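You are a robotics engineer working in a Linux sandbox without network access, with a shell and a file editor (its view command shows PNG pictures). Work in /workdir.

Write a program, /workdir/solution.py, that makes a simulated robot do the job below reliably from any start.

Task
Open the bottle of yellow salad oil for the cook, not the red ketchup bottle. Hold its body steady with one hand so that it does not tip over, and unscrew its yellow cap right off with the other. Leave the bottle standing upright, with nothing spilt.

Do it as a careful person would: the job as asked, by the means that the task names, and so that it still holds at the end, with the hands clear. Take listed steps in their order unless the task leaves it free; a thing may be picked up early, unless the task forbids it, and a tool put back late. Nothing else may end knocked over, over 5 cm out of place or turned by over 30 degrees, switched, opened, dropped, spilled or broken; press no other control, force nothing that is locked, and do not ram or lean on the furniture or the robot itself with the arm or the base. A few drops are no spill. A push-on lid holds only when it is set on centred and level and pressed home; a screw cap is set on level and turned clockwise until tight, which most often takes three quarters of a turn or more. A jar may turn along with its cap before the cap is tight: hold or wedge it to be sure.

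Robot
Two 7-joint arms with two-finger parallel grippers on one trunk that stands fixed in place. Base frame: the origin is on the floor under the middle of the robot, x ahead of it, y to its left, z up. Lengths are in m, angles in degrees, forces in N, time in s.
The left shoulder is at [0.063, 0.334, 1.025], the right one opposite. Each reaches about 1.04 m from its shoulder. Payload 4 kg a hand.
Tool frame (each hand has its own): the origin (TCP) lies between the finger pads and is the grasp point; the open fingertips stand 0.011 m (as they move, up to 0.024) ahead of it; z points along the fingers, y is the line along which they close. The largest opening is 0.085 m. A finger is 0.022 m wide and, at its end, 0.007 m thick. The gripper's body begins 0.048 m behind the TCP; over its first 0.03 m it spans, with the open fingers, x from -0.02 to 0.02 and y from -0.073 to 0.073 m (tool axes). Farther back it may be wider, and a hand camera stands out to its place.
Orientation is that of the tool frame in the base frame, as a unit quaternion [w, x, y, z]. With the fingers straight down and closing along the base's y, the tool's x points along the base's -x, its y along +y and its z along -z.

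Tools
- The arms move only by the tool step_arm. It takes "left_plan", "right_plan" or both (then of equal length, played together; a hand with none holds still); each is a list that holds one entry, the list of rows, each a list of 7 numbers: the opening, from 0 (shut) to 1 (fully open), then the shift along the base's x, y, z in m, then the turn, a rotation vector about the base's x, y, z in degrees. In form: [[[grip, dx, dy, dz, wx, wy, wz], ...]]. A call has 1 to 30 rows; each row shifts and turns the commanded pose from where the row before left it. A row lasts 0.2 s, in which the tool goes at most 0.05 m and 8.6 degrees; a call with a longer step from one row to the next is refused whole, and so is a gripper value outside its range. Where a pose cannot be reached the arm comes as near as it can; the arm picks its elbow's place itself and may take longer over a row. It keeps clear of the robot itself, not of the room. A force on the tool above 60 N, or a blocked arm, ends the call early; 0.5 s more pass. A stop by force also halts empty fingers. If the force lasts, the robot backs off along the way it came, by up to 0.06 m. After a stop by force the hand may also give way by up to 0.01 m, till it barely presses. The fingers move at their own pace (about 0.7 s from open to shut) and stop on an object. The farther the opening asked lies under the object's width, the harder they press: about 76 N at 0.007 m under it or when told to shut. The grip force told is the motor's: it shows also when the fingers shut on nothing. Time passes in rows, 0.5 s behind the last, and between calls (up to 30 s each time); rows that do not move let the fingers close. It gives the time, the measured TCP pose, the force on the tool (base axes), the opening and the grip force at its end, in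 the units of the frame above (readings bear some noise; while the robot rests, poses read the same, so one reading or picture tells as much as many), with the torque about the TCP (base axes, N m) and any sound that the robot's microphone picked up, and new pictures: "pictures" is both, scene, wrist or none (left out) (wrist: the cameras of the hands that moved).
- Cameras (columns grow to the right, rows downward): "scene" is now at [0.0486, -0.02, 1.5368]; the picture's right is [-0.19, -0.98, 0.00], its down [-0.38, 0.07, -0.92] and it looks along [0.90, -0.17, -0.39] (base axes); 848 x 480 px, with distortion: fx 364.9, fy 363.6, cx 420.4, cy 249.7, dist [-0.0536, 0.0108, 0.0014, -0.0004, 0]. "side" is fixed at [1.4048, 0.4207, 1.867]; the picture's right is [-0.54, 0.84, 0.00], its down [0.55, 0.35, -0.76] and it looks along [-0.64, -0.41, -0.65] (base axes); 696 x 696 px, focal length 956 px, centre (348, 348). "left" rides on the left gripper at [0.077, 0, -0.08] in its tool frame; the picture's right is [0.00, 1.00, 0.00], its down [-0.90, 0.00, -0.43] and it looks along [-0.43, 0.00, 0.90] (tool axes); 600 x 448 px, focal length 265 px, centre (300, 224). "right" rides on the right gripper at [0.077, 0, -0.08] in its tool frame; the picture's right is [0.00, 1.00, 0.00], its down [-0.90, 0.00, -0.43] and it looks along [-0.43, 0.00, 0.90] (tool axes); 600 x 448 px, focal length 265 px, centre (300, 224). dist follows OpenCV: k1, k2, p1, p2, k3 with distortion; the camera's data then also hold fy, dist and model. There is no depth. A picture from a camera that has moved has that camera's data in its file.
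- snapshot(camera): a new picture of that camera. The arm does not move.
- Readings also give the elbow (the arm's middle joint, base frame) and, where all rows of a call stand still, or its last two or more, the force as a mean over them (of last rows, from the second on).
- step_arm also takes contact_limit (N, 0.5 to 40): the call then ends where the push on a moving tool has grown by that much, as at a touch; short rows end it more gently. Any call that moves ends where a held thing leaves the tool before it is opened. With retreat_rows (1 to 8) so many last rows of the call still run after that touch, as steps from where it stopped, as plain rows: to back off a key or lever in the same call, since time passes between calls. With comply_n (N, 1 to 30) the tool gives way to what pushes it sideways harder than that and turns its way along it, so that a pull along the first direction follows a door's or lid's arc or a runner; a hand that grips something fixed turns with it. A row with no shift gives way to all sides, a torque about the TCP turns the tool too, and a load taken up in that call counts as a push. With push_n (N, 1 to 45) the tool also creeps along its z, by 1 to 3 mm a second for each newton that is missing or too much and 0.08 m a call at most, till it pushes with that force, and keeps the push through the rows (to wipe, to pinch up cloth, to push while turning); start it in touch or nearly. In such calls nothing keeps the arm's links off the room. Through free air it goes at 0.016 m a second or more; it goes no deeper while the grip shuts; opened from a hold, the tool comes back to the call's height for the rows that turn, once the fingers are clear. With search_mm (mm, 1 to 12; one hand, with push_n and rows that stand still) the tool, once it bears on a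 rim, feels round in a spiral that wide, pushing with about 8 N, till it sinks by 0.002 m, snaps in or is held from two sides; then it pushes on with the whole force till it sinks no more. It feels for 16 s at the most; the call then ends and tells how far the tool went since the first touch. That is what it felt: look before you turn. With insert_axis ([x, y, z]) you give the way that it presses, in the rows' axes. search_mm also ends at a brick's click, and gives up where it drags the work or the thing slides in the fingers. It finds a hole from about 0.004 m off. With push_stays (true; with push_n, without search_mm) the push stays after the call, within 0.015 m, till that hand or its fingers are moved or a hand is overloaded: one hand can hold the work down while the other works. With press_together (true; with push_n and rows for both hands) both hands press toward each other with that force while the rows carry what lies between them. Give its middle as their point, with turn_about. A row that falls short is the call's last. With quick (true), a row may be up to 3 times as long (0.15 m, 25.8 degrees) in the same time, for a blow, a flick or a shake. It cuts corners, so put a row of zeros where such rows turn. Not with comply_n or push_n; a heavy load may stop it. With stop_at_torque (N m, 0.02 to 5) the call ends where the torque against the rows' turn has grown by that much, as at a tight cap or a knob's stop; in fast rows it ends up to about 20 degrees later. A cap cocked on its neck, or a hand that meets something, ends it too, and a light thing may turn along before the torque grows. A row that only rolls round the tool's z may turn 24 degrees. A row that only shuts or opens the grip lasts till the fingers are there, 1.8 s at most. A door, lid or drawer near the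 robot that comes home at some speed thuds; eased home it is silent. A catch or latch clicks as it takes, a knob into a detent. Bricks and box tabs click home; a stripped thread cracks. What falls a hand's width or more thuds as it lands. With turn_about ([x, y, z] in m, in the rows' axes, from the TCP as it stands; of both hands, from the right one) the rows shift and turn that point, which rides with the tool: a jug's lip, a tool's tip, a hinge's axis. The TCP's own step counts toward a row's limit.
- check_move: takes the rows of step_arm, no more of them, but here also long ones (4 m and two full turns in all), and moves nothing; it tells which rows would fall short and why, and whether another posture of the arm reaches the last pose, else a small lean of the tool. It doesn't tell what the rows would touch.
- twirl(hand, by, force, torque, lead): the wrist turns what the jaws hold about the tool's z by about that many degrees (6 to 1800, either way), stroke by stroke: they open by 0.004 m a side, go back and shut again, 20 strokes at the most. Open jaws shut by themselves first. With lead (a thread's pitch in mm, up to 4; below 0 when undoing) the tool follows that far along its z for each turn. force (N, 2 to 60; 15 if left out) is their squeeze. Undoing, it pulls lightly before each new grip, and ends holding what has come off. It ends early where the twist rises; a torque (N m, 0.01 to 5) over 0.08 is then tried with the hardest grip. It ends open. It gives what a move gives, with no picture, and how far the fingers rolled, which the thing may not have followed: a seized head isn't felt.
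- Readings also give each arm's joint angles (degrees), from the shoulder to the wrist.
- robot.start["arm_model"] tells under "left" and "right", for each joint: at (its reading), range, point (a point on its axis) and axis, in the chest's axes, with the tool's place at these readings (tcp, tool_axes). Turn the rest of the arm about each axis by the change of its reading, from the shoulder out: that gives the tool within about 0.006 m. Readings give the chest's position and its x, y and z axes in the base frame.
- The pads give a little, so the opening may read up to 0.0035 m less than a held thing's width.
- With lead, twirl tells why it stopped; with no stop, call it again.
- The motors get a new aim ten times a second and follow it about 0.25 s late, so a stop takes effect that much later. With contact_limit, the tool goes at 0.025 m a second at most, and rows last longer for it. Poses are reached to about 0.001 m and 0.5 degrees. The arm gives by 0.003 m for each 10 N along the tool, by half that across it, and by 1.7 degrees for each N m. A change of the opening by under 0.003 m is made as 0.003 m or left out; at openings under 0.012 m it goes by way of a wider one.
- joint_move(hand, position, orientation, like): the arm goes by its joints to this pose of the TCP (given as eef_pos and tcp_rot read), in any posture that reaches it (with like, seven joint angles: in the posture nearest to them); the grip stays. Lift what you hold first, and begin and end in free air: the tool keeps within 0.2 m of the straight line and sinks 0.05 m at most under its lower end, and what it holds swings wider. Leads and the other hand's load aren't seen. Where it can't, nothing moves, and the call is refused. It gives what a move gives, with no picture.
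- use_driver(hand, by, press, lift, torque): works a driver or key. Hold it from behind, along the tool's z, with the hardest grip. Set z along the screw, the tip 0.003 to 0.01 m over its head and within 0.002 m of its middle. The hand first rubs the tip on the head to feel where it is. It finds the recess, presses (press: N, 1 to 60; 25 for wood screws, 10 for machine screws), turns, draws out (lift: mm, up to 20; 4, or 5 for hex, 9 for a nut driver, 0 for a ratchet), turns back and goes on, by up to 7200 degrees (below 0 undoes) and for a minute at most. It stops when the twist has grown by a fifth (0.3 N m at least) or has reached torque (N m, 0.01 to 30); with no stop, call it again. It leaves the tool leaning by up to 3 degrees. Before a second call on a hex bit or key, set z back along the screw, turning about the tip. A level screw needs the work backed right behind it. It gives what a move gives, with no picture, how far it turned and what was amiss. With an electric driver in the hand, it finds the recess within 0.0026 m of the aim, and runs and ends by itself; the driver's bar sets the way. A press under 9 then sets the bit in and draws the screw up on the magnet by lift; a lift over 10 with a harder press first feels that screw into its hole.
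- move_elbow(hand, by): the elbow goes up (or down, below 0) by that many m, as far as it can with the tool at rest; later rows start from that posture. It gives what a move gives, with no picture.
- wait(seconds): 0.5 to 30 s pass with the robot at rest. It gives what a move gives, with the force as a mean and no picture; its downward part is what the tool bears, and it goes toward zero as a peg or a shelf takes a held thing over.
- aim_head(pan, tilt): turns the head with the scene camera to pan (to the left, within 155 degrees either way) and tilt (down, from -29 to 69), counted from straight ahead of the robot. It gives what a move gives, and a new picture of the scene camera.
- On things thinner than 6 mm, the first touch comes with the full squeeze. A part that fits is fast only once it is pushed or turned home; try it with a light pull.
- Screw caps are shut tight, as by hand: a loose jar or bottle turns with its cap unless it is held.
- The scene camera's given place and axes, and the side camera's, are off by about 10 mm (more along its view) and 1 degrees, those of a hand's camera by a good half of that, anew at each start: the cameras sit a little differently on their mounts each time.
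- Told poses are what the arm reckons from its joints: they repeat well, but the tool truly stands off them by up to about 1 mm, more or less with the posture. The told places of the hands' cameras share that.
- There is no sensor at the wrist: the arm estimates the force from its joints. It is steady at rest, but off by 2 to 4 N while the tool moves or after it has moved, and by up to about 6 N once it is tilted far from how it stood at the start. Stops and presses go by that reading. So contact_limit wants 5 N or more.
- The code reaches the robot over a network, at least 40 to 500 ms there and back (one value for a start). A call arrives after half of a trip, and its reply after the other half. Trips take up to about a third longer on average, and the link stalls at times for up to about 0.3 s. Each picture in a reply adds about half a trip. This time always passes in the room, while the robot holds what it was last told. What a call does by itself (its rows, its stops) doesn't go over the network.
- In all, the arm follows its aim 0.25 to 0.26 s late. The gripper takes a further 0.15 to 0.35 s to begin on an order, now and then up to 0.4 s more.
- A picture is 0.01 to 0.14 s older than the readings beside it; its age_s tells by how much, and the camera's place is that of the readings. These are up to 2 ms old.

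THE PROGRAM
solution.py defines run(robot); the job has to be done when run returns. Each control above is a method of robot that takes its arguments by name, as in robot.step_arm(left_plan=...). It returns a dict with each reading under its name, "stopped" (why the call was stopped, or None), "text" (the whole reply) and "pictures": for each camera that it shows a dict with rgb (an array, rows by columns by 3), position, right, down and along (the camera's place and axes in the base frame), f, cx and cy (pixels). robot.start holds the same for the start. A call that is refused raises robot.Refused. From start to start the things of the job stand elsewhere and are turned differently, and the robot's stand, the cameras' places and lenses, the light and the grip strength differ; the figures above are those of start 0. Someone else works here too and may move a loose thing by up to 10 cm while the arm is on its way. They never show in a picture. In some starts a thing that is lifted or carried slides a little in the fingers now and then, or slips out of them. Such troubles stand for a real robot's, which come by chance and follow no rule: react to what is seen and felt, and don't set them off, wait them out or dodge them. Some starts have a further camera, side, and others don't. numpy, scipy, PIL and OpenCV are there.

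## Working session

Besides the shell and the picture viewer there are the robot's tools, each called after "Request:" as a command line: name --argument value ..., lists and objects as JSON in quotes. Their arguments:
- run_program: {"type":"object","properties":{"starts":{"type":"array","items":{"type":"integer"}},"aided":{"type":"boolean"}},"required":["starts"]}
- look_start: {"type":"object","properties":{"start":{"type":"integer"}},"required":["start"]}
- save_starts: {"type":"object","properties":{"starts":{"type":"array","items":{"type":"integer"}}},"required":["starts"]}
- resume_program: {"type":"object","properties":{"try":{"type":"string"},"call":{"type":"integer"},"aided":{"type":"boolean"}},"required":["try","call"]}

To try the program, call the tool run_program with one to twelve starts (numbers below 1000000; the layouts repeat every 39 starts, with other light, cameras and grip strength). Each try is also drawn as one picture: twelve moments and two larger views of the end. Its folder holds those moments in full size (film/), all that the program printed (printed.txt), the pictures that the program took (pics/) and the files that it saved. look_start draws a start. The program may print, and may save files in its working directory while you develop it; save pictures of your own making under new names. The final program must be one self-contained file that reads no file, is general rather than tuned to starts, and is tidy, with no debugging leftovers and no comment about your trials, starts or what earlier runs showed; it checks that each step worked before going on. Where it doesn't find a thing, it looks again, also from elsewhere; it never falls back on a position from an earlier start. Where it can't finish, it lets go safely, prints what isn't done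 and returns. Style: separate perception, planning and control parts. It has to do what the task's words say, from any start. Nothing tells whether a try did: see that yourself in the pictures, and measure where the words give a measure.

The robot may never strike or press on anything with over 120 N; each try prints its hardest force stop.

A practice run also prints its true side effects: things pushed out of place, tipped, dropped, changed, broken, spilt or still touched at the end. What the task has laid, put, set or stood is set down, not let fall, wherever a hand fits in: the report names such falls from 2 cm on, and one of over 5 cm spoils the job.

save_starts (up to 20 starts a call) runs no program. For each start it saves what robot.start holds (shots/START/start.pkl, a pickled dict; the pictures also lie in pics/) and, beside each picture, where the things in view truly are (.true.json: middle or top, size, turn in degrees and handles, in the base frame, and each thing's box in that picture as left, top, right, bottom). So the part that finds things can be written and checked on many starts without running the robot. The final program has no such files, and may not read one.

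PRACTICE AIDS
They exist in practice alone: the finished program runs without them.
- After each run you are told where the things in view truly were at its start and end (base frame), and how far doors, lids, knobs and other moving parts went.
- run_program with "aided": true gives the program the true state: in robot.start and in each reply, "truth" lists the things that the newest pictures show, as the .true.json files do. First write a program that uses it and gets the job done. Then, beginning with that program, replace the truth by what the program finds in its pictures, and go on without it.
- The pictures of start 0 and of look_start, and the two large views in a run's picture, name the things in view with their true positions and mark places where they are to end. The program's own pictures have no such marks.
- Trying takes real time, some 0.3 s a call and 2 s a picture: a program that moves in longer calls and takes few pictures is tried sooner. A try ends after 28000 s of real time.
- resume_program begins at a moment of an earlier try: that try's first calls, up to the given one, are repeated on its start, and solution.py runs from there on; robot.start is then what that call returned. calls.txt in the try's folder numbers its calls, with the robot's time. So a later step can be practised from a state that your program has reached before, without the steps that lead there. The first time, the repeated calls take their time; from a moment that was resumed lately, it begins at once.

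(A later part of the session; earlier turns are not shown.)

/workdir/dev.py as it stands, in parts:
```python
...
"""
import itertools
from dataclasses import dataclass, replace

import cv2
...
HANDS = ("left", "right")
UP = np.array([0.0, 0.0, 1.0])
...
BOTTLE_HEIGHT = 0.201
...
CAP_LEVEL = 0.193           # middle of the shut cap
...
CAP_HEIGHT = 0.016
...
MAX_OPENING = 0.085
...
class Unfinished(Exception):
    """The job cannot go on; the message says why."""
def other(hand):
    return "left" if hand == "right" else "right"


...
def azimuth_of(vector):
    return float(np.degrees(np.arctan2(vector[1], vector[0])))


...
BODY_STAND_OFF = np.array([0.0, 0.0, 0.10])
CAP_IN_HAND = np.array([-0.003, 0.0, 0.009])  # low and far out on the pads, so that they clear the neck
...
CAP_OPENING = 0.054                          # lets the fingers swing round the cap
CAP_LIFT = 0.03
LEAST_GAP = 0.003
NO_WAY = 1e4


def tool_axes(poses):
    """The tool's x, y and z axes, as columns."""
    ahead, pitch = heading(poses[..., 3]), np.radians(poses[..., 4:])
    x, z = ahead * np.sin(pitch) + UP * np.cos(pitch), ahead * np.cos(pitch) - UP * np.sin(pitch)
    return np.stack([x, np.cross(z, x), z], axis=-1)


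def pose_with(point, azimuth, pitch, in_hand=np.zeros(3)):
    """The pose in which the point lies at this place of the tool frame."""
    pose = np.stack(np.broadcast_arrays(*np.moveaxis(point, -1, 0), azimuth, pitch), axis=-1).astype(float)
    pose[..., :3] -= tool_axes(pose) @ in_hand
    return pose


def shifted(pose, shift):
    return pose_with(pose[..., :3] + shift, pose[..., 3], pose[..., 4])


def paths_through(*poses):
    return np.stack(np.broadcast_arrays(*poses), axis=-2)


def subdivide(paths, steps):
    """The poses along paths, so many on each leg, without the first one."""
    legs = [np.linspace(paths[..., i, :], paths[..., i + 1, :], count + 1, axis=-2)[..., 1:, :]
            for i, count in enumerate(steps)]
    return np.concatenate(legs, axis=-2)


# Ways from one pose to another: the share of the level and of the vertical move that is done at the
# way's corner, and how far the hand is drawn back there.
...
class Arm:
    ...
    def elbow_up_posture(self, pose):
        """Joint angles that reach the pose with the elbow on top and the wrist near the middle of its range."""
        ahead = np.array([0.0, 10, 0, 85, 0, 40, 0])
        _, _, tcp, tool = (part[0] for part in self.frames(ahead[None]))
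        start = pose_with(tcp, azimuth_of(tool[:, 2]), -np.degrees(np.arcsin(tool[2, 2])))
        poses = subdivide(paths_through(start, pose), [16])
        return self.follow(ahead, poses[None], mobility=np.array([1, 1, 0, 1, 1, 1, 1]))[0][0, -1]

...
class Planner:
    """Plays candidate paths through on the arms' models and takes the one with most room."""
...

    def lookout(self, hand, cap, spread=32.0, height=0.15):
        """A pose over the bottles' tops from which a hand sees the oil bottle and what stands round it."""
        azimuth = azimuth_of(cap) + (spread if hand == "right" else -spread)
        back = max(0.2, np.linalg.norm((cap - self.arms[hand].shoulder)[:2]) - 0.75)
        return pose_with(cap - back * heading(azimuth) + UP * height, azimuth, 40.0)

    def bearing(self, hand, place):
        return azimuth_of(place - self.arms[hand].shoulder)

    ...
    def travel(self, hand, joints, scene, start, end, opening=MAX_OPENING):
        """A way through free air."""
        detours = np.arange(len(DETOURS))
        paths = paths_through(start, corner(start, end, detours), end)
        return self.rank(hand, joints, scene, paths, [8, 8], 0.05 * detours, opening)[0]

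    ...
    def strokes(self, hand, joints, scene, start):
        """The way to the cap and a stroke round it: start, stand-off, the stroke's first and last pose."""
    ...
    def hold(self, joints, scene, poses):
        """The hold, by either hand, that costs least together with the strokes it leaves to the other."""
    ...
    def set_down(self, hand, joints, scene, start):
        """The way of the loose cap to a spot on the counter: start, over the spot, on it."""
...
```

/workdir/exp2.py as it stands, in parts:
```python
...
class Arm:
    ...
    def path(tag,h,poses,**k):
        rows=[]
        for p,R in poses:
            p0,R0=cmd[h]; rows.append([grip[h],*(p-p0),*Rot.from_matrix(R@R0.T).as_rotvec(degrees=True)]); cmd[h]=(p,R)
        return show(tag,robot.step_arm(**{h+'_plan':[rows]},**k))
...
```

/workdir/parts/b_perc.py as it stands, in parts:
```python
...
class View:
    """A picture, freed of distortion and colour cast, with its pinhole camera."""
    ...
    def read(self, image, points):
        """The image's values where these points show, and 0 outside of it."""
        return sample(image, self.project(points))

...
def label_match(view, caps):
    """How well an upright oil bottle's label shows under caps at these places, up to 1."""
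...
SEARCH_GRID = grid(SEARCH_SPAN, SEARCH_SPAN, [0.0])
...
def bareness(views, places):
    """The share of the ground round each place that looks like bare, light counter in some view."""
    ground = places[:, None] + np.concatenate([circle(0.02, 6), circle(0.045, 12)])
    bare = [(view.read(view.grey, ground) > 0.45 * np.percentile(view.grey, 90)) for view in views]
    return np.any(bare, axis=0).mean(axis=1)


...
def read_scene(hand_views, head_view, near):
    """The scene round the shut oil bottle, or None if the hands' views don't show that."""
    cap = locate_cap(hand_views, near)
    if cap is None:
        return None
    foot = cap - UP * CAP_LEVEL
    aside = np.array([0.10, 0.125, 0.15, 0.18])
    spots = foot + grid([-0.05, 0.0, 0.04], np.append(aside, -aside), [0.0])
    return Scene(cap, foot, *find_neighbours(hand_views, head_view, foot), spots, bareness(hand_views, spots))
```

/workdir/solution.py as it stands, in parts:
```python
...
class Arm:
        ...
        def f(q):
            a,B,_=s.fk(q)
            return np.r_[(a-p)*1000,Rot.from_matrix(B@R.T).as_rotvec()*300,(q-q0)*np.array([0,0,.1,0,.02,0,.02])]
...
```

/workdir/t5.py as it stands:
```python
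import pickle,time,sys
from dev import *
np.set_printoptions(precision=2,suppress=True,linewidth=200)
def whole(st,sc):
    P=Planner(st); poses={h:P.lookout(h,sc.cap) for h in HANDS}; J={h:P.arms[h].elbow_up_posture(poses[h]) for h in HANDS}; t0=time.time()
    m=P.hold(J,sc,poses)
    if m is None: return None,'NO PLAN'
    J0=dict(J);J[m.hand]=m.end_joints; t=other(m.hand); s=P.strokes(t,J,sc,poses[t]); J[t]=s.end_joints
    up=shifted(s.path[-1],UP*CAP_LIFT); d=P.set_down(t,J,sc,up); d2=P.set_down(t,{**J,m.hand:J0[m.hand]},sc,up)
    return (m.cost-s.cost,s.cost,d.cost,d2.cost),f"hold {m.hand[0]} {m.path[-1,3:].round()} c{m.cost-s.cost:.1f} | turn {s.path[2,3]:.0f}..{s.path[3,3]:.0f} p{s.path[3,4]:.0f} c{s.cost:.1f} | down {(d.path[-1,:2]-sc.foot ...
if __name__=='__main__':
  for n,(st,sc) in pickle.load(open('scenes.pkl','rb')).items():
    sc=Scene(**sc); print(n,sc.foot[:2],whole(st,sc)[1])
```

```bash
cd /workdir && cat >> parts/b_perc.py <<'E'
def follow_on_counter(evidence, margin, view, place):
    """Where a thing that stood at this place is now. It stays unless the view clearly shows it elsewhere."""
    if place is None:
        return None
    places = place + SEARCH_GRID[np.linalg.norm(SEARCH_GRID, axis=1) < 0.13]
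    values = evidence(view, places)
    stayed = values[np.linalg.norm(places - place, axis=1) < 0.012].max()
    return places[values.argmax()] if values.max() > stayed + margin else place


def revise_scene(view, scene):
    """The scene as a newer view shows it, and whether all is seen to stand as before."""
    cap = track_cap(view, scene.cap, np.array([0.1, 0.1, 0.0005]))
    ketchup = follow_on_counter(ketchup_evidence, 0.3, view, scene.ketchup)
    tub = follow_on_counter(tub_evidence, 0.2, view, scene.tub)
    as_before = cap is not None and ketchup is scene.ketchup and tub is scene.tub
    if cap is not None and np.linalg.norm(cap - scene.cap) > 0.006:
        scene, as_before = replace(scene, cap=cap, foot=cap - UP * CAP_LEVEL), False
    return replace(scene, ketchup=ketchup, tub=tub), as_before


E
python - <<'E'
s=open('/workdir/parts/b_perc.py').read()
s=s.replace("bareness(hand_views, spots))\n\ndef follow","bareness(hand_views, spots))\n\n\ndef follow")
open('/workdir/parts/b_perc.py','w').write(s)
s=open('/workdir/parts/c_plan.py').read()
s=s.replace('''def shifted(pose, shift):''','''def pose_of(tcp, axes):
    return pose_with(tcp, azimuth_of(axes[:, 2]), -np.degrees(np.arcsin(np.clip(axes[2, 2], -1, 1))))


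def shifted(pose, shift):''')
s=s.replace('''        start = pose_with(tcp, azimuth_of(tool[:, 2]), -np.degrees(np.arcsin(tool[2, 2])))
        poses = subdivide(paths_through(start, pose), [16])
''','''        poses = subdivide(paths_through(pose_of(tcp, tool), pose), [16])
''')
s=s.replace('''# Ways from one pose''','''def in_steps(path, length, angle):
    """The poses along one path, at most this length and angle apart, without the first one."""
    legs = np.diff(path, axis=0)
    steps = np.maximum(np.linalg.norm(legs[:, :3], axis=1) / length, np.linalg.norm(legs[:, 3:], axis=1) / angle)
    return subdivide(path, np.maximum(np.ceil(steps - 1e-6), 1).astype(int))


# Ways from one pose''')
s=s.replace('''    def bearing(self''','''    def vantage(self, hand):
        """A pose beside the head's line of sight from which a hand looks over what lies ahead."""
        return pose_with(self.arms[hand].shoulder + [0.45, 0.0, 0.25], 15.0 if hand == "right" else -15.0, 20.0)

    def bearing(self''')
open('/workdir/parts/c_plan.py','w').write(s.rstrip('\n')+'\n\n\n')
E
cat > parts/d_ctrl.py <<'E'
# ======================================================================================
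# Control
# ======================================================================================

LOOKOUTS = ((32, 0.15), (30, 0.16), (40, 0.15), (27, 0.19), (36, 0.21), (32, 0.15))   # spread and height
BODY_WIDTHS = (0.052, 0.068)     # openings that mean a grip on the body, and on the cap
CAP_WIDTHS = (0.026, 0.040)
THREAD_LEAD = 0.004              # the cap's rise in a full turn
MOST_TURN = 1440.0
TEST_PULL = 0.008


class Rig:
    """The robot, with its latest readings and what its hands were last told."""

    def __init__(self, robot):
        self.robot = robot
        self.readings = robot.start
        self.aims = {hand: self.frame(hand) for hand in HANDS}
        self.grips = dict.fromkeys(HANDS, 1.0)
        self.mount_errors = dict.fromkeys(HANDS, np.zeros(6))

    def frame(self, hand):
        """The measured TCP and tool axes."""
        turn = Rotation.from_quat(np.roll(self.readings[f"{hand}_tcp_rot"], -1))
        return np.array(self.readings[f"{hand}_eef_pos"]), turn.as_matrix()

    def pose(self, hand):
        return pose_of(*self.aims[hand])

    def joints(self):
        return {hand: np.array(self.readings[f"{hand}_joint angles"]) for hand in HANDS}

    def holds(self, hand, widths):
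        return self.grips[hand] == 0 and widths[0] < self.readings[f"{hand}_opening"] < widths[1]

    def note(self, hand, reply):
        """Takes in the reply to a hand's move and tells whether that ran to its end."""
        self.readings = reply
        if reply["stopped"]:
            self.aims[hand] = self.frame(hand)
        return not reply["stopped"]

    def play(self, hand, frames, **options):
        for first in range(0, len(frames), 30):
            rows = []
            for tcp, axes in frames[first:first + 30]:
                turn = Rotation.from_matrix(axes @ self.aims[hand][1].T).as_rotvec(degrees=True)
                rows.append([float(value) for value in (self.grips[hand], *(tcp - self.aims[hand][0]), *turn)])
                self.aims[hand] = tcp, axes
            if not self.note(hand, self.robot.step_arm(**{f"{hand}_plan": [rows]}, **options)):
                return False
        return True

    def move(self, hand, *poses, pace=0.025, dwell=0, **options):
        """Takes a hand through the poses by pace a row, and tells whether it got there."""
        steps = list(in_steps(paths_through(self.pose(hand), *poses), pace, 5.0))
        frames = [(pose[:3], tool_axes(pose)) for pose in steps + steps[-1:] * dwell]
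        return self.play(hand, frames, **options) and self.is_at(hand, poses[-1])

    def is_at(self, hand, pose):
        return np.linalg.norm(self.frame(hand)[0] - pose[:3]) < 0.008

    def set_opening(self, hand, opening):
        self.grips[hand] = opening / MAX_OPENING
        self.play(hand, [self.aims[hand]])

    def swing_to(self, hand, pose, posture):
        """Takes a hand to the pose by its joints."""
        orientation = np.roll(Rotation.from_matrix(tool_axes(pose)).as_quat(), 1)
        reply = self.robot.joint_move(hand=hand, position=pose[:3].tolist(), orientation=orientation.tolist(),
                                      like=posture.tolist())
        self.aims[hand] = pose[:3], tool_axes(pose)
        self.note(hand, reply)

    def head_view(self, pan, tilt):
        self.readings = self.robot.aim_head(pan=float(pan), tilt=float(tilt))
        return View(self.readings["pictures"]["scene"])

    def hand_view(self, hand, calibrate=False):
        picture = self.robot.snapshot(camera=hand)["pictures"][hand]
        error = find_mount_error(picture, *self.frame(hand)) if calibrate else None
        if error is not None:
            self.mount_errors[hand] = error
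        return View(picture, self.mount_errors[hand])


class Job:
    """The steps of the job. Each one checks its outcome and raises Unfinished when it has to give up."""

    def __init__(self, robot):
        self.robot = robot
        self.rig = Rig(robot)
        self.planner = Planner(robot.start)
        self.first_view = View(robot.start["pictures"]["scene"])
        self.scene = None
        self.holder, self.turner = HANDS
        self.homes = {}          # the lookouts that the hands have set out from

    # Looking

    def search_views(self):
        """Views over the place: from the head, then with the arms out of its way, and from the hands."""
        for pan in (0, -40, 40):
            yield self.rig.head_view(pan, 35)
        self.take_up({hand: self.planner.vantage(hand) for hand in HANDS})
        for hand in HANDS:
            yield self.rig.hand_view(hand)
        for pan, tilt in ((0, 25), (-25, 45), (25, 45), (-70, 35), (70, 35)):
            yield self.rig.head_view(pan, tilt)

    def find_bottle(self, view):
        """Roughly where the cap is, by this view or else by further ones."""
        for candidate in itertools.chain([view], self.search_views()):
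            near = spot_bottle(candidate)
            if near is not None:
                return near
        raise Unfinished("I see no upright, capped oil bottle")

    def take_up(self, poses):
        """Both hands go to these poses in free air, first the one that has more room there."""
        def room(hand):
            return np.linalg.norm(poses[hand][:3] - self.rig.frame(other(hand))[0])

        for hand in sorted(HANDS, key=room, reverse=True):
            self.rig.swing_to(hand, poses[hand], self.planner.arms[hand].elbow_up_posture(poses[hand]))
            self.homes[hand] = self.rig.pose(hand)

    def head_view_of(self, place):
        sight = place - UP * BOTTLE_HEIGHT / 2 - self.first_view.position
        return self.rig.head_view(azimuth_of(sight), np.degrees(np.arctan2(-sight[2], np.hypot(*sight[:2]))))

    # Holding the bottle

    def take_hold(self):
        near = self.find_bottle(self.first_view) if self.scene is None else self.scene.cap
        trouble = None
        for spread, height in LOOKOUTS:
            try:
                self.take_up({hand: self.planner.lookout(hand, near, spread, height) for hand in HANDS})
            except self.robot.Refused:
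                trouble = "the hands can't get over the bottle"
                continue
            head_view = self.head_view_of(near)
            scene = read_scene([self.rig.hand_view(hand, calibrate=True) for hand in HANDS], head_view, near)
            if scene is None:
                near, trouble = self.find_bottle(head_view), "the hands' cameras don't show the bottle"
                continue
            self.scene = scene
            motion = self.planner.hold(self.rig.joints(), scene, self.homes)
            if motion is not None and self.grip_body(motion):
                return
            self.withdraw(self.holder)
            near, trouble = self.scene.cap, "I found no safe hold on the bottle"
        raise Unfinished(trouble)

    def grip_body(self, motion):
        """Goes to the bottle in stages while the other hand watches that nothing is moved, and grips it."""
        self.holder, self.turner = motion.hand, other(motion.hand)
        for pose in in_steps(motion.path, 0.07, 90.0):
            close = np.linalg.norm(pose[:3] - motion.path[-1, :3]) < 0.11
            arrived = self.rig.move(self.holder, pose, pace=0.014 if close else 0.025)
            self.scene, as_before = revise_scene(self.rig.hand_view(self.turner), self.scene)
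            if not (arrived and as_before):
                return False
        self.rig.set_opening(self.holder, 0.0)
        return self.rig.holds(self.holder, BODY_WIDTHS) and self.sight_cap(np.array([0.01, 0.01, 0.0005]))

    def sight_cap(self, spread):
        """Corrects the cap's place by the turning hand's camera, and tells whether that shows it."""
        cap = track_cap(self.rig.hand_view(self.turner), self.scene.cap, spread)
        if cap is not None:
            self.scene = replace(self.scene, cap=cap, foot=cap - UP * CAP_LEVEL)
        return cap is not None

    # Unscrewing

    def reach_cap(self):
        """Brings the open fingers round the cap. Gives the first and last azimuth of a stroke, and its pitch."""
        rig, hand = self.rig, self.turner
        motion = self.planner.strokes(hand, rig.joints(), self.scene, rig.pose(hand))
        if not motion.possible:
            raise Unfinished("there is no room to turn the cap")
        _, stand_off, first, last = motion.path
        if not rig.move(hand, stand_off):
            raise Unfinished("the way to the cap is blocked")
        self.sight_cap(np.array([0.002, 0.002, 0.002]))
        rig.set_opening(hand, CAP_OPENING)
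        return first[3], last[3], first[4]

    def unscrew(self):
        """Turns the cap anticlockwise, stroke by stroke, and ends with it lifted off the neck."""
        rig, hand = self.rig, self.turner
        first, last, pitch = self.reach_cap()
        for turned in np.arange(0.0, MOST_TURN, last - first):
            cap = self.scene.cap + UP * THREAD_LEAD * min(turned / 360, 1.5)
            if not rig.move(hand, *[pose_with(cap, azimuth, pitch, CAP_IN_HAND)
                                    for azimuth in azimuths_to(rig.pose(hand)[3], first)], pace=0.012):
                raise Unfinished("the fingers don't get round the cap")
            rig.set_opening(hand, 0.0)
            if not (rig.holds(hand, CAP_WIDTHS) and rig.holds(self.holder, BODY_WIDTHS)):
                raise Unfinished("I lost the grip on the cap or the bottle")
            rig.move(hand, *pose_with(cap, azimuths_to(first, last), pitch, CAP_IN_HAND))
            if self.cap_lifts():
                return
            rig.set_opening(hand, CAP_OPENING)
        raise Unfinished("the cap does not come off")

    def cap_lifts(self):
        """Pulls lightly. A cap that follows is lifted clear of the neck; else the pull is taken back."""
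        rig, hand = self.rig, self.turner

        def height():
            return rig.frame(hand)[0][2] - rig.frame(self.holder)[0][2]

        pose, before = rig.pose(hand), height()
        rig.move(hand, shifted(pose, UP * TEST_PULL), pace=0.004, dwell=2)
        if height() - before > TEST_PULL / 2 and rig.holds(hand, CAP_WIDTHS):
            if rig.move(hand, shifted(pose, UP * CAP_LIFT), pace=0.006) and rig.holds(hand, CAP_WIDTHS):
                return True
        if not rig.holds(hand, CAP_WIDTHS):
            rig.set_opening(hand, CAP_OPENING)
        rig.move(hand, pose, pace=0.008)
        return False

    # Putting down and letting go

    def set_cap_down(self):
        """Sets the cap on the counter beside the bottle and gives its place."""
        rig, hand = self.rig, self.turner
        motion = self.planner.set_down(hand, rig.joints(), self.scene, rig.pose(hand))
        if motion.cost > EASY:
            self.withdraw(self.holder)
            motion = self.planner.set_down(hand, rig.joints(), self.scene, rig.pose(hand))
        start, over, down = motion.path
        if not (motion.possible and rig.move(hand, over, shifted(down, UP * 0.025), pace=0.02)):
            if motion.possible:
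                rig.move(hand, shifted(rig.pose(hand), UP * (start[2] - rig.pose(hand)[2])), start)
            rig.move(hand, shifted(start, -UP * CAP_LIFT), pace=0.004, contact_limit=6)
            raise Unfinished("there is no room to put the cap down, so it lies loose on the neck")
        for _ in range(3):
            rig.move(hand, shifted(down, -UP * 0.008), pace=0.004, contact_limit=6)
            if rig.frame(hand)[0][2] < down[2] + 0.008:
                break
        tcp, axes = rig.frame(hand)
        rig.set_opening(hand, CAP_OPENING)
        rig.move(hand, over)
        return np.append((tcp + axes @ CAP_IN_HAND)[:2], self.scene.foot[2] + CAP_HEIGHT / 2)

    def withdraw(self, hand):
        """Opens a hand, draws it back from the bottle and takes it to its lookout."""
        rig = self.rig
        if self.scene is None or rig.is_at(hand, self.homes[hand]):
            return
        rig.set_opening(hand, MAX_OPENING)
        pose = rig.pose(hand)
        rig.move(hand, self.planner.clear_of_bottle(self.scene, pose), pace=0.014)
        motion = self.planner.travel(hand, rig.joints(), self.scene, rig.pose(hand), self.homes[hand])
        if not rig.move(hand, *motion.path[1:]):
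            raise Unfinished(f"the {hand} hand is blocked on its way back")

    def inspect(self, spot):
        """Tells whether the neck is open, after a look at the bottle and at the cap's spot."""
        views = [self.rig.hand_view(hand) for hand in HANDS]
        if max(label_match(view, self.scene.cap[None])[0] for view in views) < 0.4:
            raise Unfinished("the bottle is not standing where I left it")
        if shows_cap_at(views, spot):
            return True
        if shows_cap_at(views, self.scene.cap + UP * THREAD_LEAD):
            return False
        print("The cap is off, but I don't see it where I meant to put it.")
        return True

    def open_bottle(self):
        for _ in range(3):
            self.take_hold()
            self.unscrew()
            spot = self.set_cap_down()
            self.let_go()
            if self.inspect(spot):
                return
        raise Unfinished("the cap is still on the neck")

    def let_go(self):
        for hand in (self.turner, self.holder):
            self.withdraw(hand)


def run(robot):
    job = Job(robot)
    try:
        job.open_bottle()
        print("The oil bottle stands open.")
    except (Unfinished, robot.Refused) as trouble:
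        print(f"The oil bottle is not opened as asked: {trouble}.")
        with suppress(Unfinished, robot.Refused):
            job.let_go()
E
python - <<'E'
s=open('/workdir/parts/a_head.py').read()
s=s.replace("import itertools\n","import itertools\nfrom contextlib import suppress\n")
open('/workdir/parts/a_head.py','w').write(s)
s=open('/workdir/parts/c_plan.py').read()
s=s.replace("NO_WAY = 1e4\n","EASY, NO_WAY = 5.0, 1e4                      # costs of a path with room to spare, and of one that is barred\n")
s=s.replace('''# Ways from one pose''','''def azimuths_to(start, end):
    """Close steps from one azimuth to another, without the first."""
    return np.linspace(start, end, max(int(np.ceil(abs(end - start) / 4.5)), 1) + 1)[1:]


# Ways from one pose''')
s=s.replace('''    def bearing(self''','''    @staticmethod
    def clear_of_bottle(scene, pose):
        """The pose drawn back along the fingers, if they are round the bottle, till they are clear of it."""
        back = BODY_STAND_OFF[2] - np.linalg.norm((pose[:3] - scene.foot)[:2])
        return shifted(pose, -max(back, 0.0) * tool_axes(pose)[:, 2])

    def bearing(self''')
s=s.replace("spread=32.0, height=0.15","spread, height")
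open('/workdir/parts/c_plan.py','w').write(s)
E
sed -i 's/P.lookout(h,sc.cap)/P.lookout(h,sc.cap,32,.15)/' t5.py
cat > parts/z_debug.py <<'E'


# ---- development wrapper ----
import pickle, sys, time
np.set_printoptions(precision=4, suppress=True, linewidth=220)
class Spy:
    def __init__(s, robot): s._r = robot; s.start = robot.start; s.Refused = robot.Refused
    def __getattr__(s, name):
        def call(**k):
            who = [f for f in (sys._getframe(i).f_code.co_name for i in range(1, 5)) if f not in ('play', '<listcomp>')][:2]
            try: r = getattr(s._r, name)(**k)
            except s.Refused as e:
                print('REFUSED', name, e); raise
            h = k.get('hand') or ('left' if 'left_plan' in k else 'right' if 'right_plan' in k else None)
            tr = [(t['name'][:3], t['centre'], t['yaw'], t['tilt']) for t in r.get('truth', []) if t['name'] == 'lid' or 'oil' in t['name']] if r['pictures'] else ''
            if h:
                o = other(h)
                print(f"{r['t']} {'<'.join(who)} {h[0]} {r[h+'_eef_pos']} F{r[h+'_ft_force']} Tz{r[h+'_torque'][2]} o{r[h+'_opening']} g{r[h+'_grasp_force']} q{np.round(r[h+'_joint angles']).astype(int)} | F{r[o+'_ft_force']} o{r[o+'_opening']}", 'STOP ' + str(r['stopped']) if r['stopped'] else '')
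                for l in r['text'].split('\n'):
                    if l.strip() and not l.startswith(('left_', 'right_', 'chest', 'head', 't:', 'right joints', 'left joints')): print('    >>', l[:300])
            else: print('  ', name, k, '<'.join(who), tr)
            return r
        return call
def traced(f, fmt):
    def g(*a, **k):
        t = time.process_time(); r = f(*a, **k); print('  ##', f.__name__, fmt(r, *a), f'{time.process_time()-t:.1f}s'); return r
    return g
_sc = lambda r: None if r is None else (r.cap, r.ketchup, r.tub)
_mo = lambda r, *a: None if r is None else (r.hand, round(r.cost, 1), r.path[1:].round(3).tolist())
read_scene = traced(read_scene, lambda r, *a: _sc(r))
revise_scene = traced(revise_scene, lambda r, *a: 'same' if r[1] else ('CHANGED', _sc(r[0])))
track_cap = traced(track_cap, lambda r, v, e, s: None if r is None else (r, ((r - e) * 1000).round(1)))
spot_bottle = traced(spot_bottle, lambda r, *a: r)
find_mount_error = traced(find_mount_error, lambda r, *a: r)
shows_cap_at = traced(shows_cap_at, lambda r, v, p: (r, p))
for _n in ('hold', 'set_down', 'travel'): setattr(Planner, _n, traced(getattr(Planner, _n), _mo))
Job.reach_cap = traced(Job.reach_cap, lambda r, *a: r)
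_run = run
def run(robot): _run(Spy(robot))
E
cat > build.sh <<'E'
cd /workdir; cat parts/[abcd]_*.py > dev.py
if [ "$1" = final ]; then cp dev.py solution.py; else cat dev.py parts/z_debug.py > solution.py; fi
python -c "import solution"
E
sh build.sh
```

```text
(no output)
```

Request:
run_program --starts '[0,4,7,9]'

```text
start 0: the program ran to its end; ended at 136 s after 73 calls; force stops 0; side effects: none; picture: runs/007_start0/film.png
truly, at the start (base frame, m): salad oil bottle middle [0.933, -0.082, 0.979], turned 0.0 degrees
truly, at the end (base frame, m): salad oil bottle middle [0.933, -0.083, 0.979], turned -1.0 degrees; lid middle [0.886, -0.189, 0.888], turned -108.0 degrees; lid middle [0.951, 0.342, 1.073], turned -84.0 degrees; clear round tub middle [0.945, -0.35, 0.946], turned -84.0 degrees
5 o0.0332 g75.9 q[  6  64 -14  11 -16  59  36] | F[-1.4, 0.2, 1.9] o0.0581 
  ## set_down ('right', 30.0, [[0.877, -0.207, 1.112, 1.105, 36.0], [0.877, -0.207, 0.899, 1.105, 36.0]]) 0.1s
113.7 call<set_opening l [0.9303, -0.0821, 0.9389] F[-1.6, 0.4, -1.9] Tz-0.22 o0.0853 g0.1 q[ 27  72  -8  51 -30 -30  32] | F[0.1, 3.3, 1.2] o0.0332 
115.7 call<move l [0.8367, -0.0566, 0.9525] F[-1.2, 0.9, -3.5] Tz-0.18 o0.0853 g0.1 q[ 26  61 -12  79 -24 -47  25] | F[0.3, 2.6, 0.9] o0.0332 
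  ## travel ('left', 0.0, [[0.783, -0.005, 1.093, -26.152, 24.0], [0.729, 0.046, 1.234, -36.696, 40.0]]) 0.0s
119.2 call<move l [0.7283, 0.0454, 1.233] F[-0.8, -0.5, -1.3] Tz0.05 o0.0853 g0.0 q[ 17  26   0  58 -21  50  27] | F[0.7, 2.7, 1.3] o0.0332 
  ## set_down ('right', 2.7, [[0.877, -0.182, 1.112, 1.105, 36.0], [0.877, -0.182, 0.899, 1.105, 36.0]]) 0.1s
123.7 call<move r [0.8779, -0.1819, 0.9241] F[2.1, 1.6, 3.2] Tz-0.36 o0.0332 g75.6 q[ 24  52  19  74  -6   2 -12] | F[-1.4, -0.6, -1.3] o0.0853 
126.2 call<move r [0.878, -0.1821, 0.9022] F[-0.3, 1.3, 1.3] Tz-0.19 o0.0332 g75.6 q[ 24  54  19  75  -7  -1 -12] | F[-1.4, -0.1, -1.3] o0.0853 STOP stopped in row 9 (right hand): the force on the tool changed by as much as was asked; the commanded pose now lies on the row's line, as far along as the tool got
    >> stopped in row 9 (right hand): the force on the tool changed by as much as was asked; the commanded pose now lies on the row's line, as far along as the tool got
127.6 call<set_opening r [0.8778, -0.1822, 0.9017] F[-0.1, 1.4, 1.3] Tz-0.16 o0.0537 g0.1 q[ 23  54  18  75  -7   0 -12] | F[-1.3, -0.2, -1.4] o0.0853 
130.1 call<move r [0.8768, -0.1829, 1.1121] F[3.1, 2.9, 2.0] Tz-0.35 o0.0537 g0.1 q[ 23  41  20  58  -5  29 -10] | F[-1.3, 0.1, -1.1] o0.0853 
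131.6 call<set_opening r [0.8769, -0.1826, 1.1119] F[2.8, 2.6, 2.2] Tz-0.31 o0.0853 g0.0 q[ 23  41  20  58  -5  29 -10] | F[-1.4, 0.0, -1.3] o0.0853 
132.4 call<move r [0.8769, -0.1826, 1.1119] F[2.8, 2.7, 2.2] Tz-0.32 o0.0853 g0.0 q[ 23  41  20  58  -5  29 -10] | F[-1.4, 0.0, -1.4] o0.0853 
  ## travel ('right', 0.0, [[0.794, -0.174, 1.173, 14.204, 38.0], [0.711, -0.165, 1.234, 27.304, 40.0]]) 0.0s
135.1 call<move r [0.7107, -0.1646, 1.2337] F[3.1, 6.1, 0.2] Tz-0.27 o0.0853 g0.1 q[  3  18  -7  70 -18  45  26] | F[-1.0, 0.4, -1.4] o0.0853 
   snapshot {'camera': 'left'} call<hand_view []
   snapshot {'camera': 'right'} call<hand_view []
  ## shows_cap_at (True, array([ 0.8836, -0.182 ,  0.8865])) 0.0s
The oil bottle stands open.

start 4: the program ran to its end; ended at 118 s after 67 calls; force stops 0; side effects: none; picture: runs/007_start4/film.png
truly, at the start (base frame, m): salad oil bottle middle [0.748, -0.034, 0.979], turned 133.0 degrees
truly, at the end (base frame, m): salad oil bottle middle [0.749, -0.033, 0.979], turned 134.0 degrees; lid middle [0.747, -0.185, 0.888], turned 68.0 degrees; lid middle [0.905, 0.256, 1.073], turned -88.0 degrees
2  34 -34  81  18  16   2] | F[-3.1, 0.0, 2.9] o0.0604 
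95.2 call<move r [0.7438, -0.0367, 1.1131] F[-0.3, -1.2, -0.1] Tz0.03 o0.0333 g57.1 q[ -3  33 -35  79  17  20   2] | F[-3.0, -0.1, 3.0] o0.0604 
  ## set_down ('right', 2.0, [[0.743, -0.186, 1.113, 23.691, 36.0], [0.743, -0.186, 0.899, 23.691, 36.0]]) 0.1s
99.7 call<move r [0.7423, -0.1863, 0.925] F[1.3, -0.7, 0.5] Tz0.19 o0.0333 g57.1 q[-11  41 -24 103  14 -13   8] | F[-2.5, 0.0, 2.8] o0.0604 
102.0 call<move r [0.7425, -0.1864, 0.9028] F[-0.1, -0.9, 0.8] Tz0.19 o0.0333 g57.2 q[-10  44 -23 104  14 -16   9] | F[-2.7, 0.2, 2.8] o0.0604 STOP stopped in row 9 (right hand): the force on the tool changed by as much as was asked; the commanded pose now lies on the row's line, as far along as the tool got
    >> stopped in row 9 (right hand): the force on the tool changed by as much as was asked; the commanded pose now lies on the row's line, as far along as the tool got
103.2 call<set_opening r [0.7425, -0.1864, 0.9027] F[0.1, -0.7, 0.3] Tz0.19 o0.054 g0.0 q[-10  44 -23 104  14 -16   9] | F[-2.7, 0.3, 3.0] o0.0604 
105.6 call<move r [0.7419, -0.1855, 1.1128] F[0.7, 0.0, 0.5] Tz0.03 o0.054 g0.1 q[-19  28 -38  88  12  16   7] | F[-2.6, -0.2, 2.8] o0.0604 
106.9 call<set_opening r [0.742, -0.1854, 1.112] F[0.4, 0.2, 0.7] Tz0.06 o0.0847 g0.0 q[-19  28 -38  88  12  16   7] | F[-2.8, 0.0, 2.9] o0.0604 
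107.7 call<move r [0.742, -0.1854, 1.1121] F[0.4, 0.1, 0.8] Tz0.07 o0.0847 g0.0 q[-19  28 -38  88  12  16   7] | F[-2.7, -0.1, 3.0] o0.0604 
  ## travel ('right', 0.3, [[0.657, -0.154, 1.171, 27.034, 38.0], [0.571, -0.122, 1.229, 30.377, 40.0]]) 0.0s
110.3 call<move r [0.5703, -0.1218, 1.2283] F[-0.1, -1.2, -0.1] Tz0.15 o0.0847 g0.0 q[-38   3 -57  92 -11  38  18] | F[-2.8, 0.4, 2.6] o0.0604 
111.7 call<set_opening l [0.7456, -0.0328, 0.9399] F[-2.8, 0.4, 2.4] Tz0.28 o0.0851 g0.1 q[ 18  59 -26 100 -17 -64  28] | F[-0.4, -1.1, 0.2] o0.0847 
113.6 call<move l [0.6545, -0.0023, 0.9535] F[-1.7, 0.0, 1.9] Tz0.23 o0.0851 g0.1 q[ 18  53 -28 118 -20 -77  25] | F[-0.3, -1.1, 0.1] o0.0847 
  ## travel ('left', 0.0, [[0.616, 0.043, 1.091, -25.948, 24.0], [0.577, 0.09, 1.229, -33.623, 40.0]]) 0.0s
117.2 call<move l [0.5784, 0.0904, 1.2275] F[-0.9, -1.9, 1.7] Tz0.42 o0.0851 g0.1 q[ 20   3   1  90 -19  39  25] | F[-0.1, -0.5, 0.3] o0.0847 
   snapshot {'camera': 'left'} call<hand_view []
   snapshot {'camera': 'right'} call<hand_view []
  ## shows_cap_at (True, array([ 0.7475, -0.1842,  0.8871])) 0.0s
The oil bottle stands open.

start 7: the program ran to its end; ended at 126 s after 67 calls; force stops 0; side effects: none; picture: runs/007_start7/film.png
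truly, at the start (base frame, m): salad oil bottle middle [0.91, -0.006, 0.979], turned -76.0 degrees
truly, at the end (base frame, m): salad oil bottle middle [0.91, -0.006, 0.979], turned -77.0 degrees; lid middle [0.977, 0.153, 1.073], turned -86.0 degrees; ketchup bottle middle [0.977, 0.153, 0.979], turned -86.0 degrees; lid middle [0.864, 0.176, 0.888], turned -165.0 degrees
 48] | F[-3.1, -2.5, -0.4] o0.0599 
101.5 call<move r [0.907, -0.0109, 1.1088] F[0.4, -2.9, -2.6] Tz0.22 o0.0332 g60.9 q[  5  66 -37  16  -6  54  46] | F[-3.7, -2.0, -0.5] o0.0599 
  ## set_down ('right', 3.8, [[0.854, 0.172, 1.11, 21.151, 30.0], [0.854, 0.172, 0.896, 21.151, 30.0]]) 0.1s
106.3 call<move r [0.8542, 0.1717, 0.9212] F[-1.3, -2.7, -1.9] Tz0.23 o0.0332 g61.0 q[ 43  67  20  46  11  12 -33] | F[-2.8, -2.0, -0.2] o0.0599 
108.8 call<move r [0.8543, 0.1721, 0.9011] F[-0.9, -3.8, -0.2] Tz0.43 o0.0332 g60.8 q[ 44  69  21  46  11  10 -35] | F[-3.7, -1.6, -1.2] o0.0599 STOP stopped in row 9 (right hand): the force on the tool changed by as much as was asked; the commanded pose now lies on the row's line, as far along as the tool got
    >> stopped in row 9 (right hand): the force on the tool changed by as much as was asked; the commanded pose now lies on the row's line, as far along as the tool got
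110.0 call<set_opening r [0.8543, 0.1721, 0.9008] F[-0.2, -3.4, -0.9] Tz0.43 o0.0537 g0.1 q[ 44  69  21  46  11  10 -35] | F[-3.6, -1.8, -1.1] o0.0599 
112.6 call<move r [0.8542, 0.1715, 1.1095] F[-0.1, -3.9, -2.2] Tz0.24 o0.0537 g0.0 q[ 38  60  10  24   9  38 -21] | F[-3.2, -1.8, -0.3] o0.0599 
114.1 call<set_opening r [0.854, 0.1716, 1.1098] F[-0.5, -4.0, -2.5] Tz0.26 o0.0853 g0.0 q[ 38  60  10  24   9  38 -21] | F[-3.3, -1.8, -0.8] o0.0599 
115.0 call<move r [0.854, 0.1717, 1.1097] F[-0.5, -4.0, -2.6] Tz0.27 o0.0853 g0.1 q[ 38  60  10  24   9  38 -21] | F[-3.5, -1.8, -0.9] o0.0599 
  ## travel ('right', 0.0, [[0.795, 0.037, 1.171, 26.908, 35.0], [0.735, -0.097, 1.233, 32.666, 40.0]]) 0.0s
118.5 call<move r [0.7334, -0.0983, 1.2324] F[0.0, -1.8, -3.2] Tz0.11 o0.0853 g0.0 q[  2  25 -18  61  -8  46  20] | F[-4.4, -3.2, -0.4] o0.0599 
120.0 call<set_opening l [0.9087, -0.0065, 0.9363] F[-4.3, -3.1, -0.3] Tz0.4 o0.0853 g0.1 q[ 53  97 106  34 -34  40 -75] | F[0.3, -1.9, -2.9] o0.0853 
122.0 call<move l [0.8173, -0.0367, 0.9496] F[-5.0, -0.7, 0.0] Tz0.03 o0.0853 g0.1 q[ 69  97 101  56 -34  35 -68] | F[0.3, -1.8, -3.0] o0.0853 
  ## travel ('left', 0.0, [[0.775, 0.039, 1.092, -6.604, 24.0], [0.732, 0.115, 1.233, -31.334, 40.0]]) 0.0s
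125.5 call<move l [0.7309, 0.1146, 1.2322] F[-2.3, -1.4, 1.0] Tz0.19 o0.0853 g0.2 q[  9  23  -4  63 -19  48  27] | F[-0.9, -2.0, -2.3] o0.0853 
   snapshot {'camera': 'left'} call<hand_view []
   snapshot {'camera': 'right'} call<hand_view []
  ## shows_cap_at (True, array([0.8602, 0.1744, 0.8852])) 0.0s
The oil bottle stands open.

start 9: the program ran to its end; ended at 117 s after 67 calls; force stops 0; side effects: none; picture: runs/007_start9/film.png
truly, at the start (base frame, m): salad oil bottle middle [0.918, -0.22, 0.979], turned 136.0 degrees
truly, at the end (base frame, m): salad oil bottle middle [0.919, -0.219, 0.979], turned 137.0 degrees; lid middle [0.917, 0.151, 1.073], turned -95.0 degrees; ketchup bottle middle [0.917, 0.151, 0.979], turned -95.0 degrees; lid middle [0.918, -0.321, 0.888], turned 46.0 degrees; clear round tub middle [0.848, -0.565, 0.946], turned -95.0 degrees
F[0.6, 3.4, 1.1] Tz-0.25 o0.0332 g61.3 q[-10  57 -28  29 -11  54  44] | F[-3.6, -0.3, 0.4] o0.0596 
  ## set_down ('right', 6.1, [[0.863, -0.369, 1.112, -7.49, 36.0], [0.863, -0.369, 0.899, -7.49, 36.0]]) 0.1s
95.9 call<set_opening l [0.9158, -0.2183, 0.9397] F[-2.9, 0.1, 0.8] Tz0.09 o0.0852 g0.0 q[ 36  83  -5  25 -53 -18  55] | F[0.4, 3.3, 1.2] o0.0332 
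97.9 call<move l [0.8281, -0.1813, 0.9527] F[-1.0, -1.8, -1.0] Tz0.11 o0.0852 g0.1 q[ 34  67 -12  64 -27 -38  31] | F[0.6, 2.9, 0.7] o0.0332 
  ## travel ('left', 0.0, [[0.778, -0.107, 1.086, -34.199, 24.0], [0.727, -0.031, 1.22, -45.448, 40.0]]) 0.0s
101.5 call<move l [0.7284, -0.0302, 1.2188] F[-1.2, 0.2, -0.6] Tz0.05 o0.0852 g0.1 q[ 20  32  -2  51 -22  52  31] | F[0.7, 3.9, 0.4] o0.0332 
  ## set_down ('right', 0.7, [[0.913, -0.321, 1.112, 7.51, 36.0], [0.913, -0.321, 0.899, 7.51, 36.0]]) 0.1s
105.7 call<move r [0.9127, -0.3204, 0.9244] F[0.4, 2.7, -1.0] Tz-0.16 o0.0332 g61.3 q[ -9  55 -13  68  -6   5  20] | F[-1.0, -0.6, -0.6] o0.0852 
108.0 call<move r [0.9128, -0.3211, 0.9032] F[0.2, 2.3, 1.6] Tz-0.25 o0.0332 g61.0 q[ -9  56 -14  69  -6   2  20] | F[-1.1, -0.5, -0.8] o0.0852 STOP stopped in row 8 (right hand): the force on the tool changed by as much as was asked; the commanded pose now lies on the row's line, as far along as the tool got
    >> stopped in row 8 (right hand): the force on the tool changed by as much as was asked; the commanded pose now lies on the row's line, as far along as the tool got
109.5 call<set_opening r [0.9126, -0.3208, 0.903] F[-0.4, 2.7, 0.4] Tz-0.32 o0.054 g0.0 q[ -9  56 -14  69  -6   2  20] | F[-1.2, -0.4, -0.9] o0.0852 
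111.9 call<move r [0.9122, -0.3199, 1.1117] F[0.6, 2.3, 2.1] Tz-0.15 o0.054 g0.1 q[-5 44 -7 51 -6 32 14] | F[-0.9, -0.2, -0.8] o0.0852 
113.3 call<set_opening r [0.9124, -0.3199, 1.1117] F[-0.4, 2.5, 2.0] Tz-0.14 o0.0848 g0.1 q[-5 44 -8 52 -6 31 14] | F[-1.1, -0.2, -0.6] o0.0852 
114.1 call<move r [0.9124, -0.3199, 1.1119] F[-0.5, 2.5, 2.1] Tz-0.13 o0.0848 g0.1 q[-5 44 -8 51 -6 31 14] | F[-1.1, -0.5, -0.7] o0.0852 
  ## travel ('right', 0.0, [[0.817, -0.301, 1.166, 13.031, 38.0], [0.721, -0.281, 1.22, 18.552, 40.0]]) 0.0s
116.9 call<move r [0.7208, -0.2805, 1.2196] F[-0.3, 2.3, 1.0] Tz-0.32 o0.0848 g0.2 q[-17  18 -19  74 -13  42  25] | F[-1.6, 0.0, -0.5] o0.0852 
   snapshot {'camera': 'left'} call<hand_view []
   snapshot {'camera': 'right'} call<hand_view []
  ## shows_cap_at (True, array([ 0.9183, -0.3204,  0.8862])) 0.0s
The oil bottle stands open.
```

View /workdir/runs/007_start7/film.png

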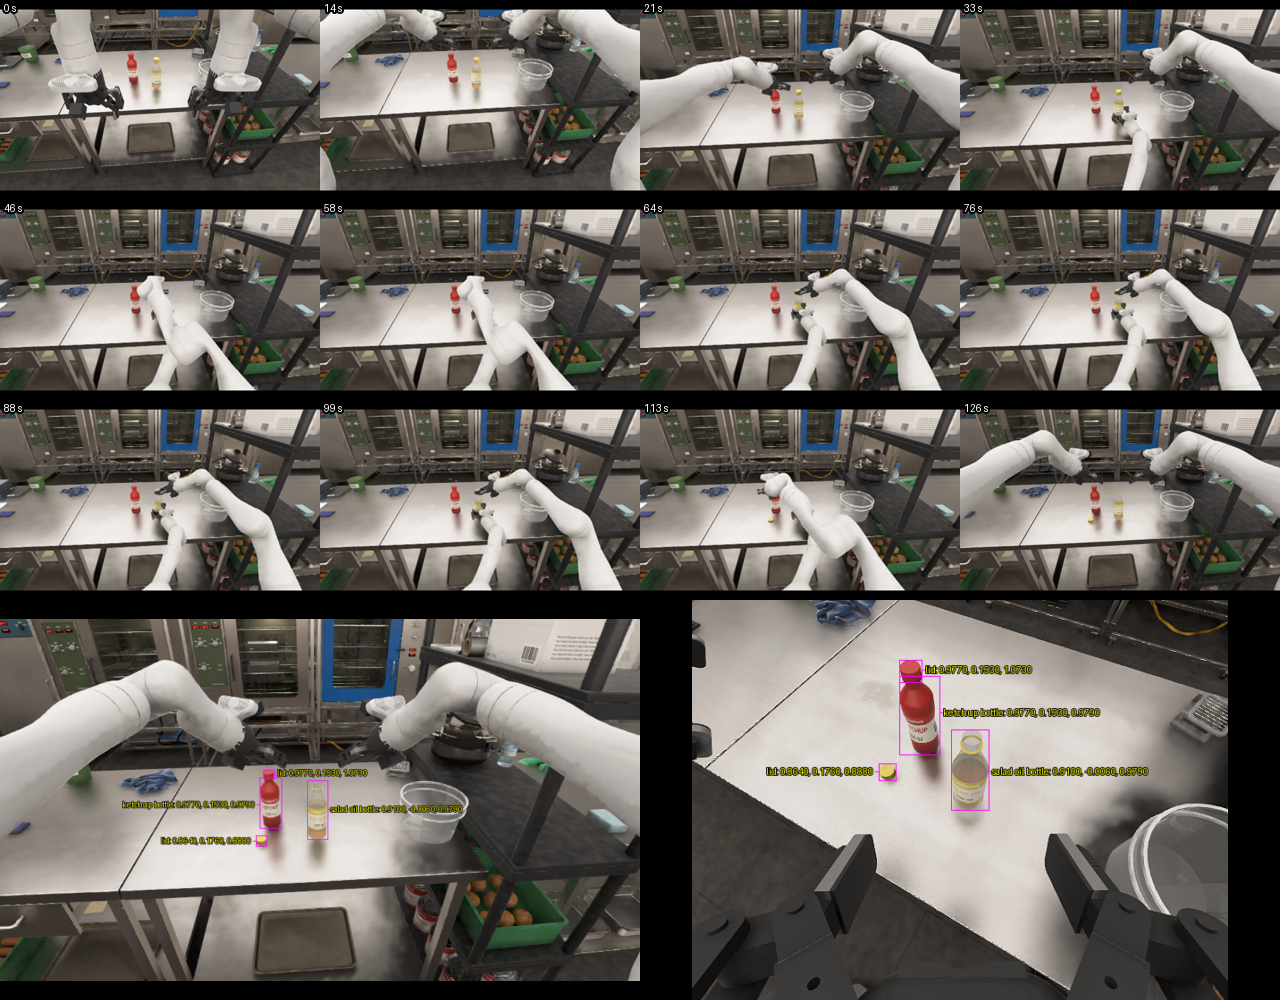

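```bash
cd /workdir; head -52 runs/007_start7/printed.txt | cut -c1-200
```

```text
  ## spot_bottle [0.903  0.0105 1.0829] 0.0s
7.0 call<swing_to l [0.7317, 0.1145, 1.233] F[-1.2, -0.9, -1.1] Tz0.25 o0.0853 g0.0 q[ 11  23   0  64 -22  47  29] | F[1.0, -1.2, -0.4] o0.0853 
14.0 call<swing_to r [0.735, -0.0977, 1.2327] F[0.3, -2.8, -2.6] Tz0.23 o0.0853 g0.0 q[ 12  24   0  61 -21  49  28] | F[-0.7, -1.0, -1.0] o0.0853 
   aim_head {'pan': 0.7162018208003978, 'tilt': 31.12764193594656} call<head_view []
   snapshot {'camera': 'left'} call<hand_view []
  ## find_mount_error [-0.0036  0.0006 -0.0001  0.001  -0.0004  0.0145] 0.2s
   snapshot {'camera': 'right'} call<hand_view []
  ## find_mount_error [-0.0005  0.0058 -0.0021  0.0029 -0.0018 -0.0024] 0.3s
  ## read_scene (array([ 0.9103, -0.0057,  1.0699]), array([0.9803, 0.1543, 0.8769]), array([ 0.9403, -0.3907,  0.8769])) 2.0s
  ## hold ('left', 2.1, [[0.774, 0.039, 1.092, -6.604, 24.0], [0.816, -0.036, 0.951, 18.125, 8.0], [0.908, -0.006, 0.937, 18.125, 8.0]]) 1.3s
21.1 call<move l [0.7465, 0.0895, 1.1853] F[-2.7, 0.9, -0.5] Tz0.05 o0.0853 g0.0 q[ 20  23   5  77 -17  26  18] | F[0.3, -2.7, -2.6] o0.0853 
   snapshot {'camera': 'right'} call<hand_view []
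  ## track_cap (array([ 0.9109, -0.0053,  1.0699]), array([ 0.6,  0.3, -0. ])) 0.0s
  ## revise_scene same 0.0s
22.7 call<move l [0.7603, 0.0646, 1.1395] F[-2.3, 0.2, -0.2] Tz0.06 o0.0853 g0.0 q[ 38  27  22  85 -11  10   1] | F[0.4, -3.0, -2.5] o0.0853 
   snapshot {'camera': 'right'} call<hand_view []
  ## track_cap (array([ 0.911 , -0.0053,  1.0699]), array([ 0.7,  0.4, -0. ])) 0.0s
  ## revise_scene same 0.0s
24.5 call<move l [0.774, 0.0393, 1.0918] F[-2.5, -1.4, -2.1] Tz0.2 o0.0853 g0.1 q[ 57  39  45  88 -17   0 -12] | F[1.1, -2.9, -3.2] o0.0853 
   snapshot {'camera': 'right'} call<hand_view []
  ## track_cap (array([ 0.9109, -0.0052,  1.0699]), array([ 0.6,  0.4, -0. ])) 0.0s
  ## revise_scene same 0.0s
26.9 call<move l [0.7882, 0.0138, 1.0445] F[-1.4, -2.0, 1.5] Tz0.35 o0.0853 g0.0 q[ 69  57  64  84 -30   0 -23] | F[0.6, -2.7, -2.9] o0.0853 
   snapshot {'camera': 'right'} call<hand_view []
  ## track_cap (array([ 0.9109, -0.0053,  1.0699]), array([0.5, 0.3, 0. ])) 0.0s
  ## revise_scene same 0.0s
28.6 call<move l [0.8025, -0.0112, 0.9973] F[-2.5, -1.6, -0.5] Tz0.25 o0.0853 g0.0 q[ 73  80  85  74 -40  15 -41] | F[0.2, -2.3, -2.6] o0.0853 
   snapshot {'camera': 'right'} call<hand_view []
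  ## track_cap (array([ 0.9109, -0.0053,  1.0699]), array([ 0.5,  0.4, -0. ])) 0.0s
  ## revise_scene same 0.0s
30.4 call<move l [0.817, -0.036, 0.9509] F[-2.4, -2.3, 1.3] Tz0.33 o0.0853 g0.1 q[ 69  98 104  56 -38  36 -67] | F[-0.2, -2.5, -2.6] o0.0853 
   snapshot {'camera': 'right'} call<hand_view []
  ## track_cap (array([ 0.911 , -0.0052,  1.0699]), array([ 0.7,  0.4, -0. ])) 0.0s
  ## revise_scene same 0.0s
33.0 call<move l [0.863, -0.0214, 0.9437] F[-2.4, -1.4, 1.1] Tz0.38 o0.0853 g0.0 q[ 62  98 105  47 -36  37 -70] | F[-0.2, -2.6, -2.6] o0.0853 
   snapshot {'camera': 'right'} call<hand_view []
  ## track_cap (array([ 0.911 , -0.0054,  1.0699]), array([ 0.6,  0.3, -0. ])) 0.0s
  ## revise_scene same 0.0s
34.8 call<move l [0.9084, -0.0069, 0.9374] F[-2.0, -2.2, 0.2] Tz0.4 o0.0853 g0.1 q[ 53  97 107  34 -35  40 -75] | F[-0.1, -2.6, -2.6] o0.0853 
   snapshot {'camera': 'right'} call<hand_view []
  ## track_cap (array([ 0.9109, -0.0053,  1.0699]), array([ 0.5,  0.3, -0. ])) 0.0s
  ## revise_scene same 0.0s
37.1 call<set_opening l [0.908, -0.0071, 0.9364] F[-3.8, -1.5, -0.9] Tz0.38 o0.0599 g58.8 q[ 53  97 107  34 -35  40 -75] | F[-0.1, -2.4, -2.5] o0.0853 
   snapshot {'camera': 'right'} call<hand_view []
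  ## track_cap (array([ 0.9112, -0.0055,  1.0699]), array([0.9, 0.1, 0. ])) 0.0s
40.2 call<move r [0.8594, 0.0027, 1.1171] F[0.0, -3.0, -1.0] Tz0.26 o0.0853 g0.2 q[ 48  57  46  38   1  45 -45] | F[-3.6, -2.3, -0.7] o0.0599 
   snapshot {'camera': 'right'} call<hand_view []
  ## track_cap (array([ 0.9112, -0.0064,  1.0702]), array([-0. , -0.9,  0.3])) 0.0s
42.0 call<set_opening r [0.8591, 0.0027, 1.1173] F[-0.4, -3.3, -1.0] Tz0.32 o0.0543 g0.1 q[ 48  56  46  38   1  45 -45] | F[-3.8, -2.0, -0.7] o0.0599 
  ## reach_cap (np.float64(-8.800505693219243), np.float64(51.19949430678076), np.float64(30.0)) 0.2s
43.9 call<move r [0.9051, -0.0052, 1.077] F[0.1, -2.5, -0.6] Tz0.14 o0.0543 g0.1 q[ 41  64  44  27  -1  47 -45] | F[-3.9, -2.7, -0.6] o0.0599 
45.9 call<set_opening r [0.905, -0.0057, 1.0766] F[-0.6, -3.1, -0.7] Tz0.14 o0.0332 g59.0 q[ 41  64  44  27  -1  47 -45] | F[-3.7, -2.7, -0.1] o0.0599 
```

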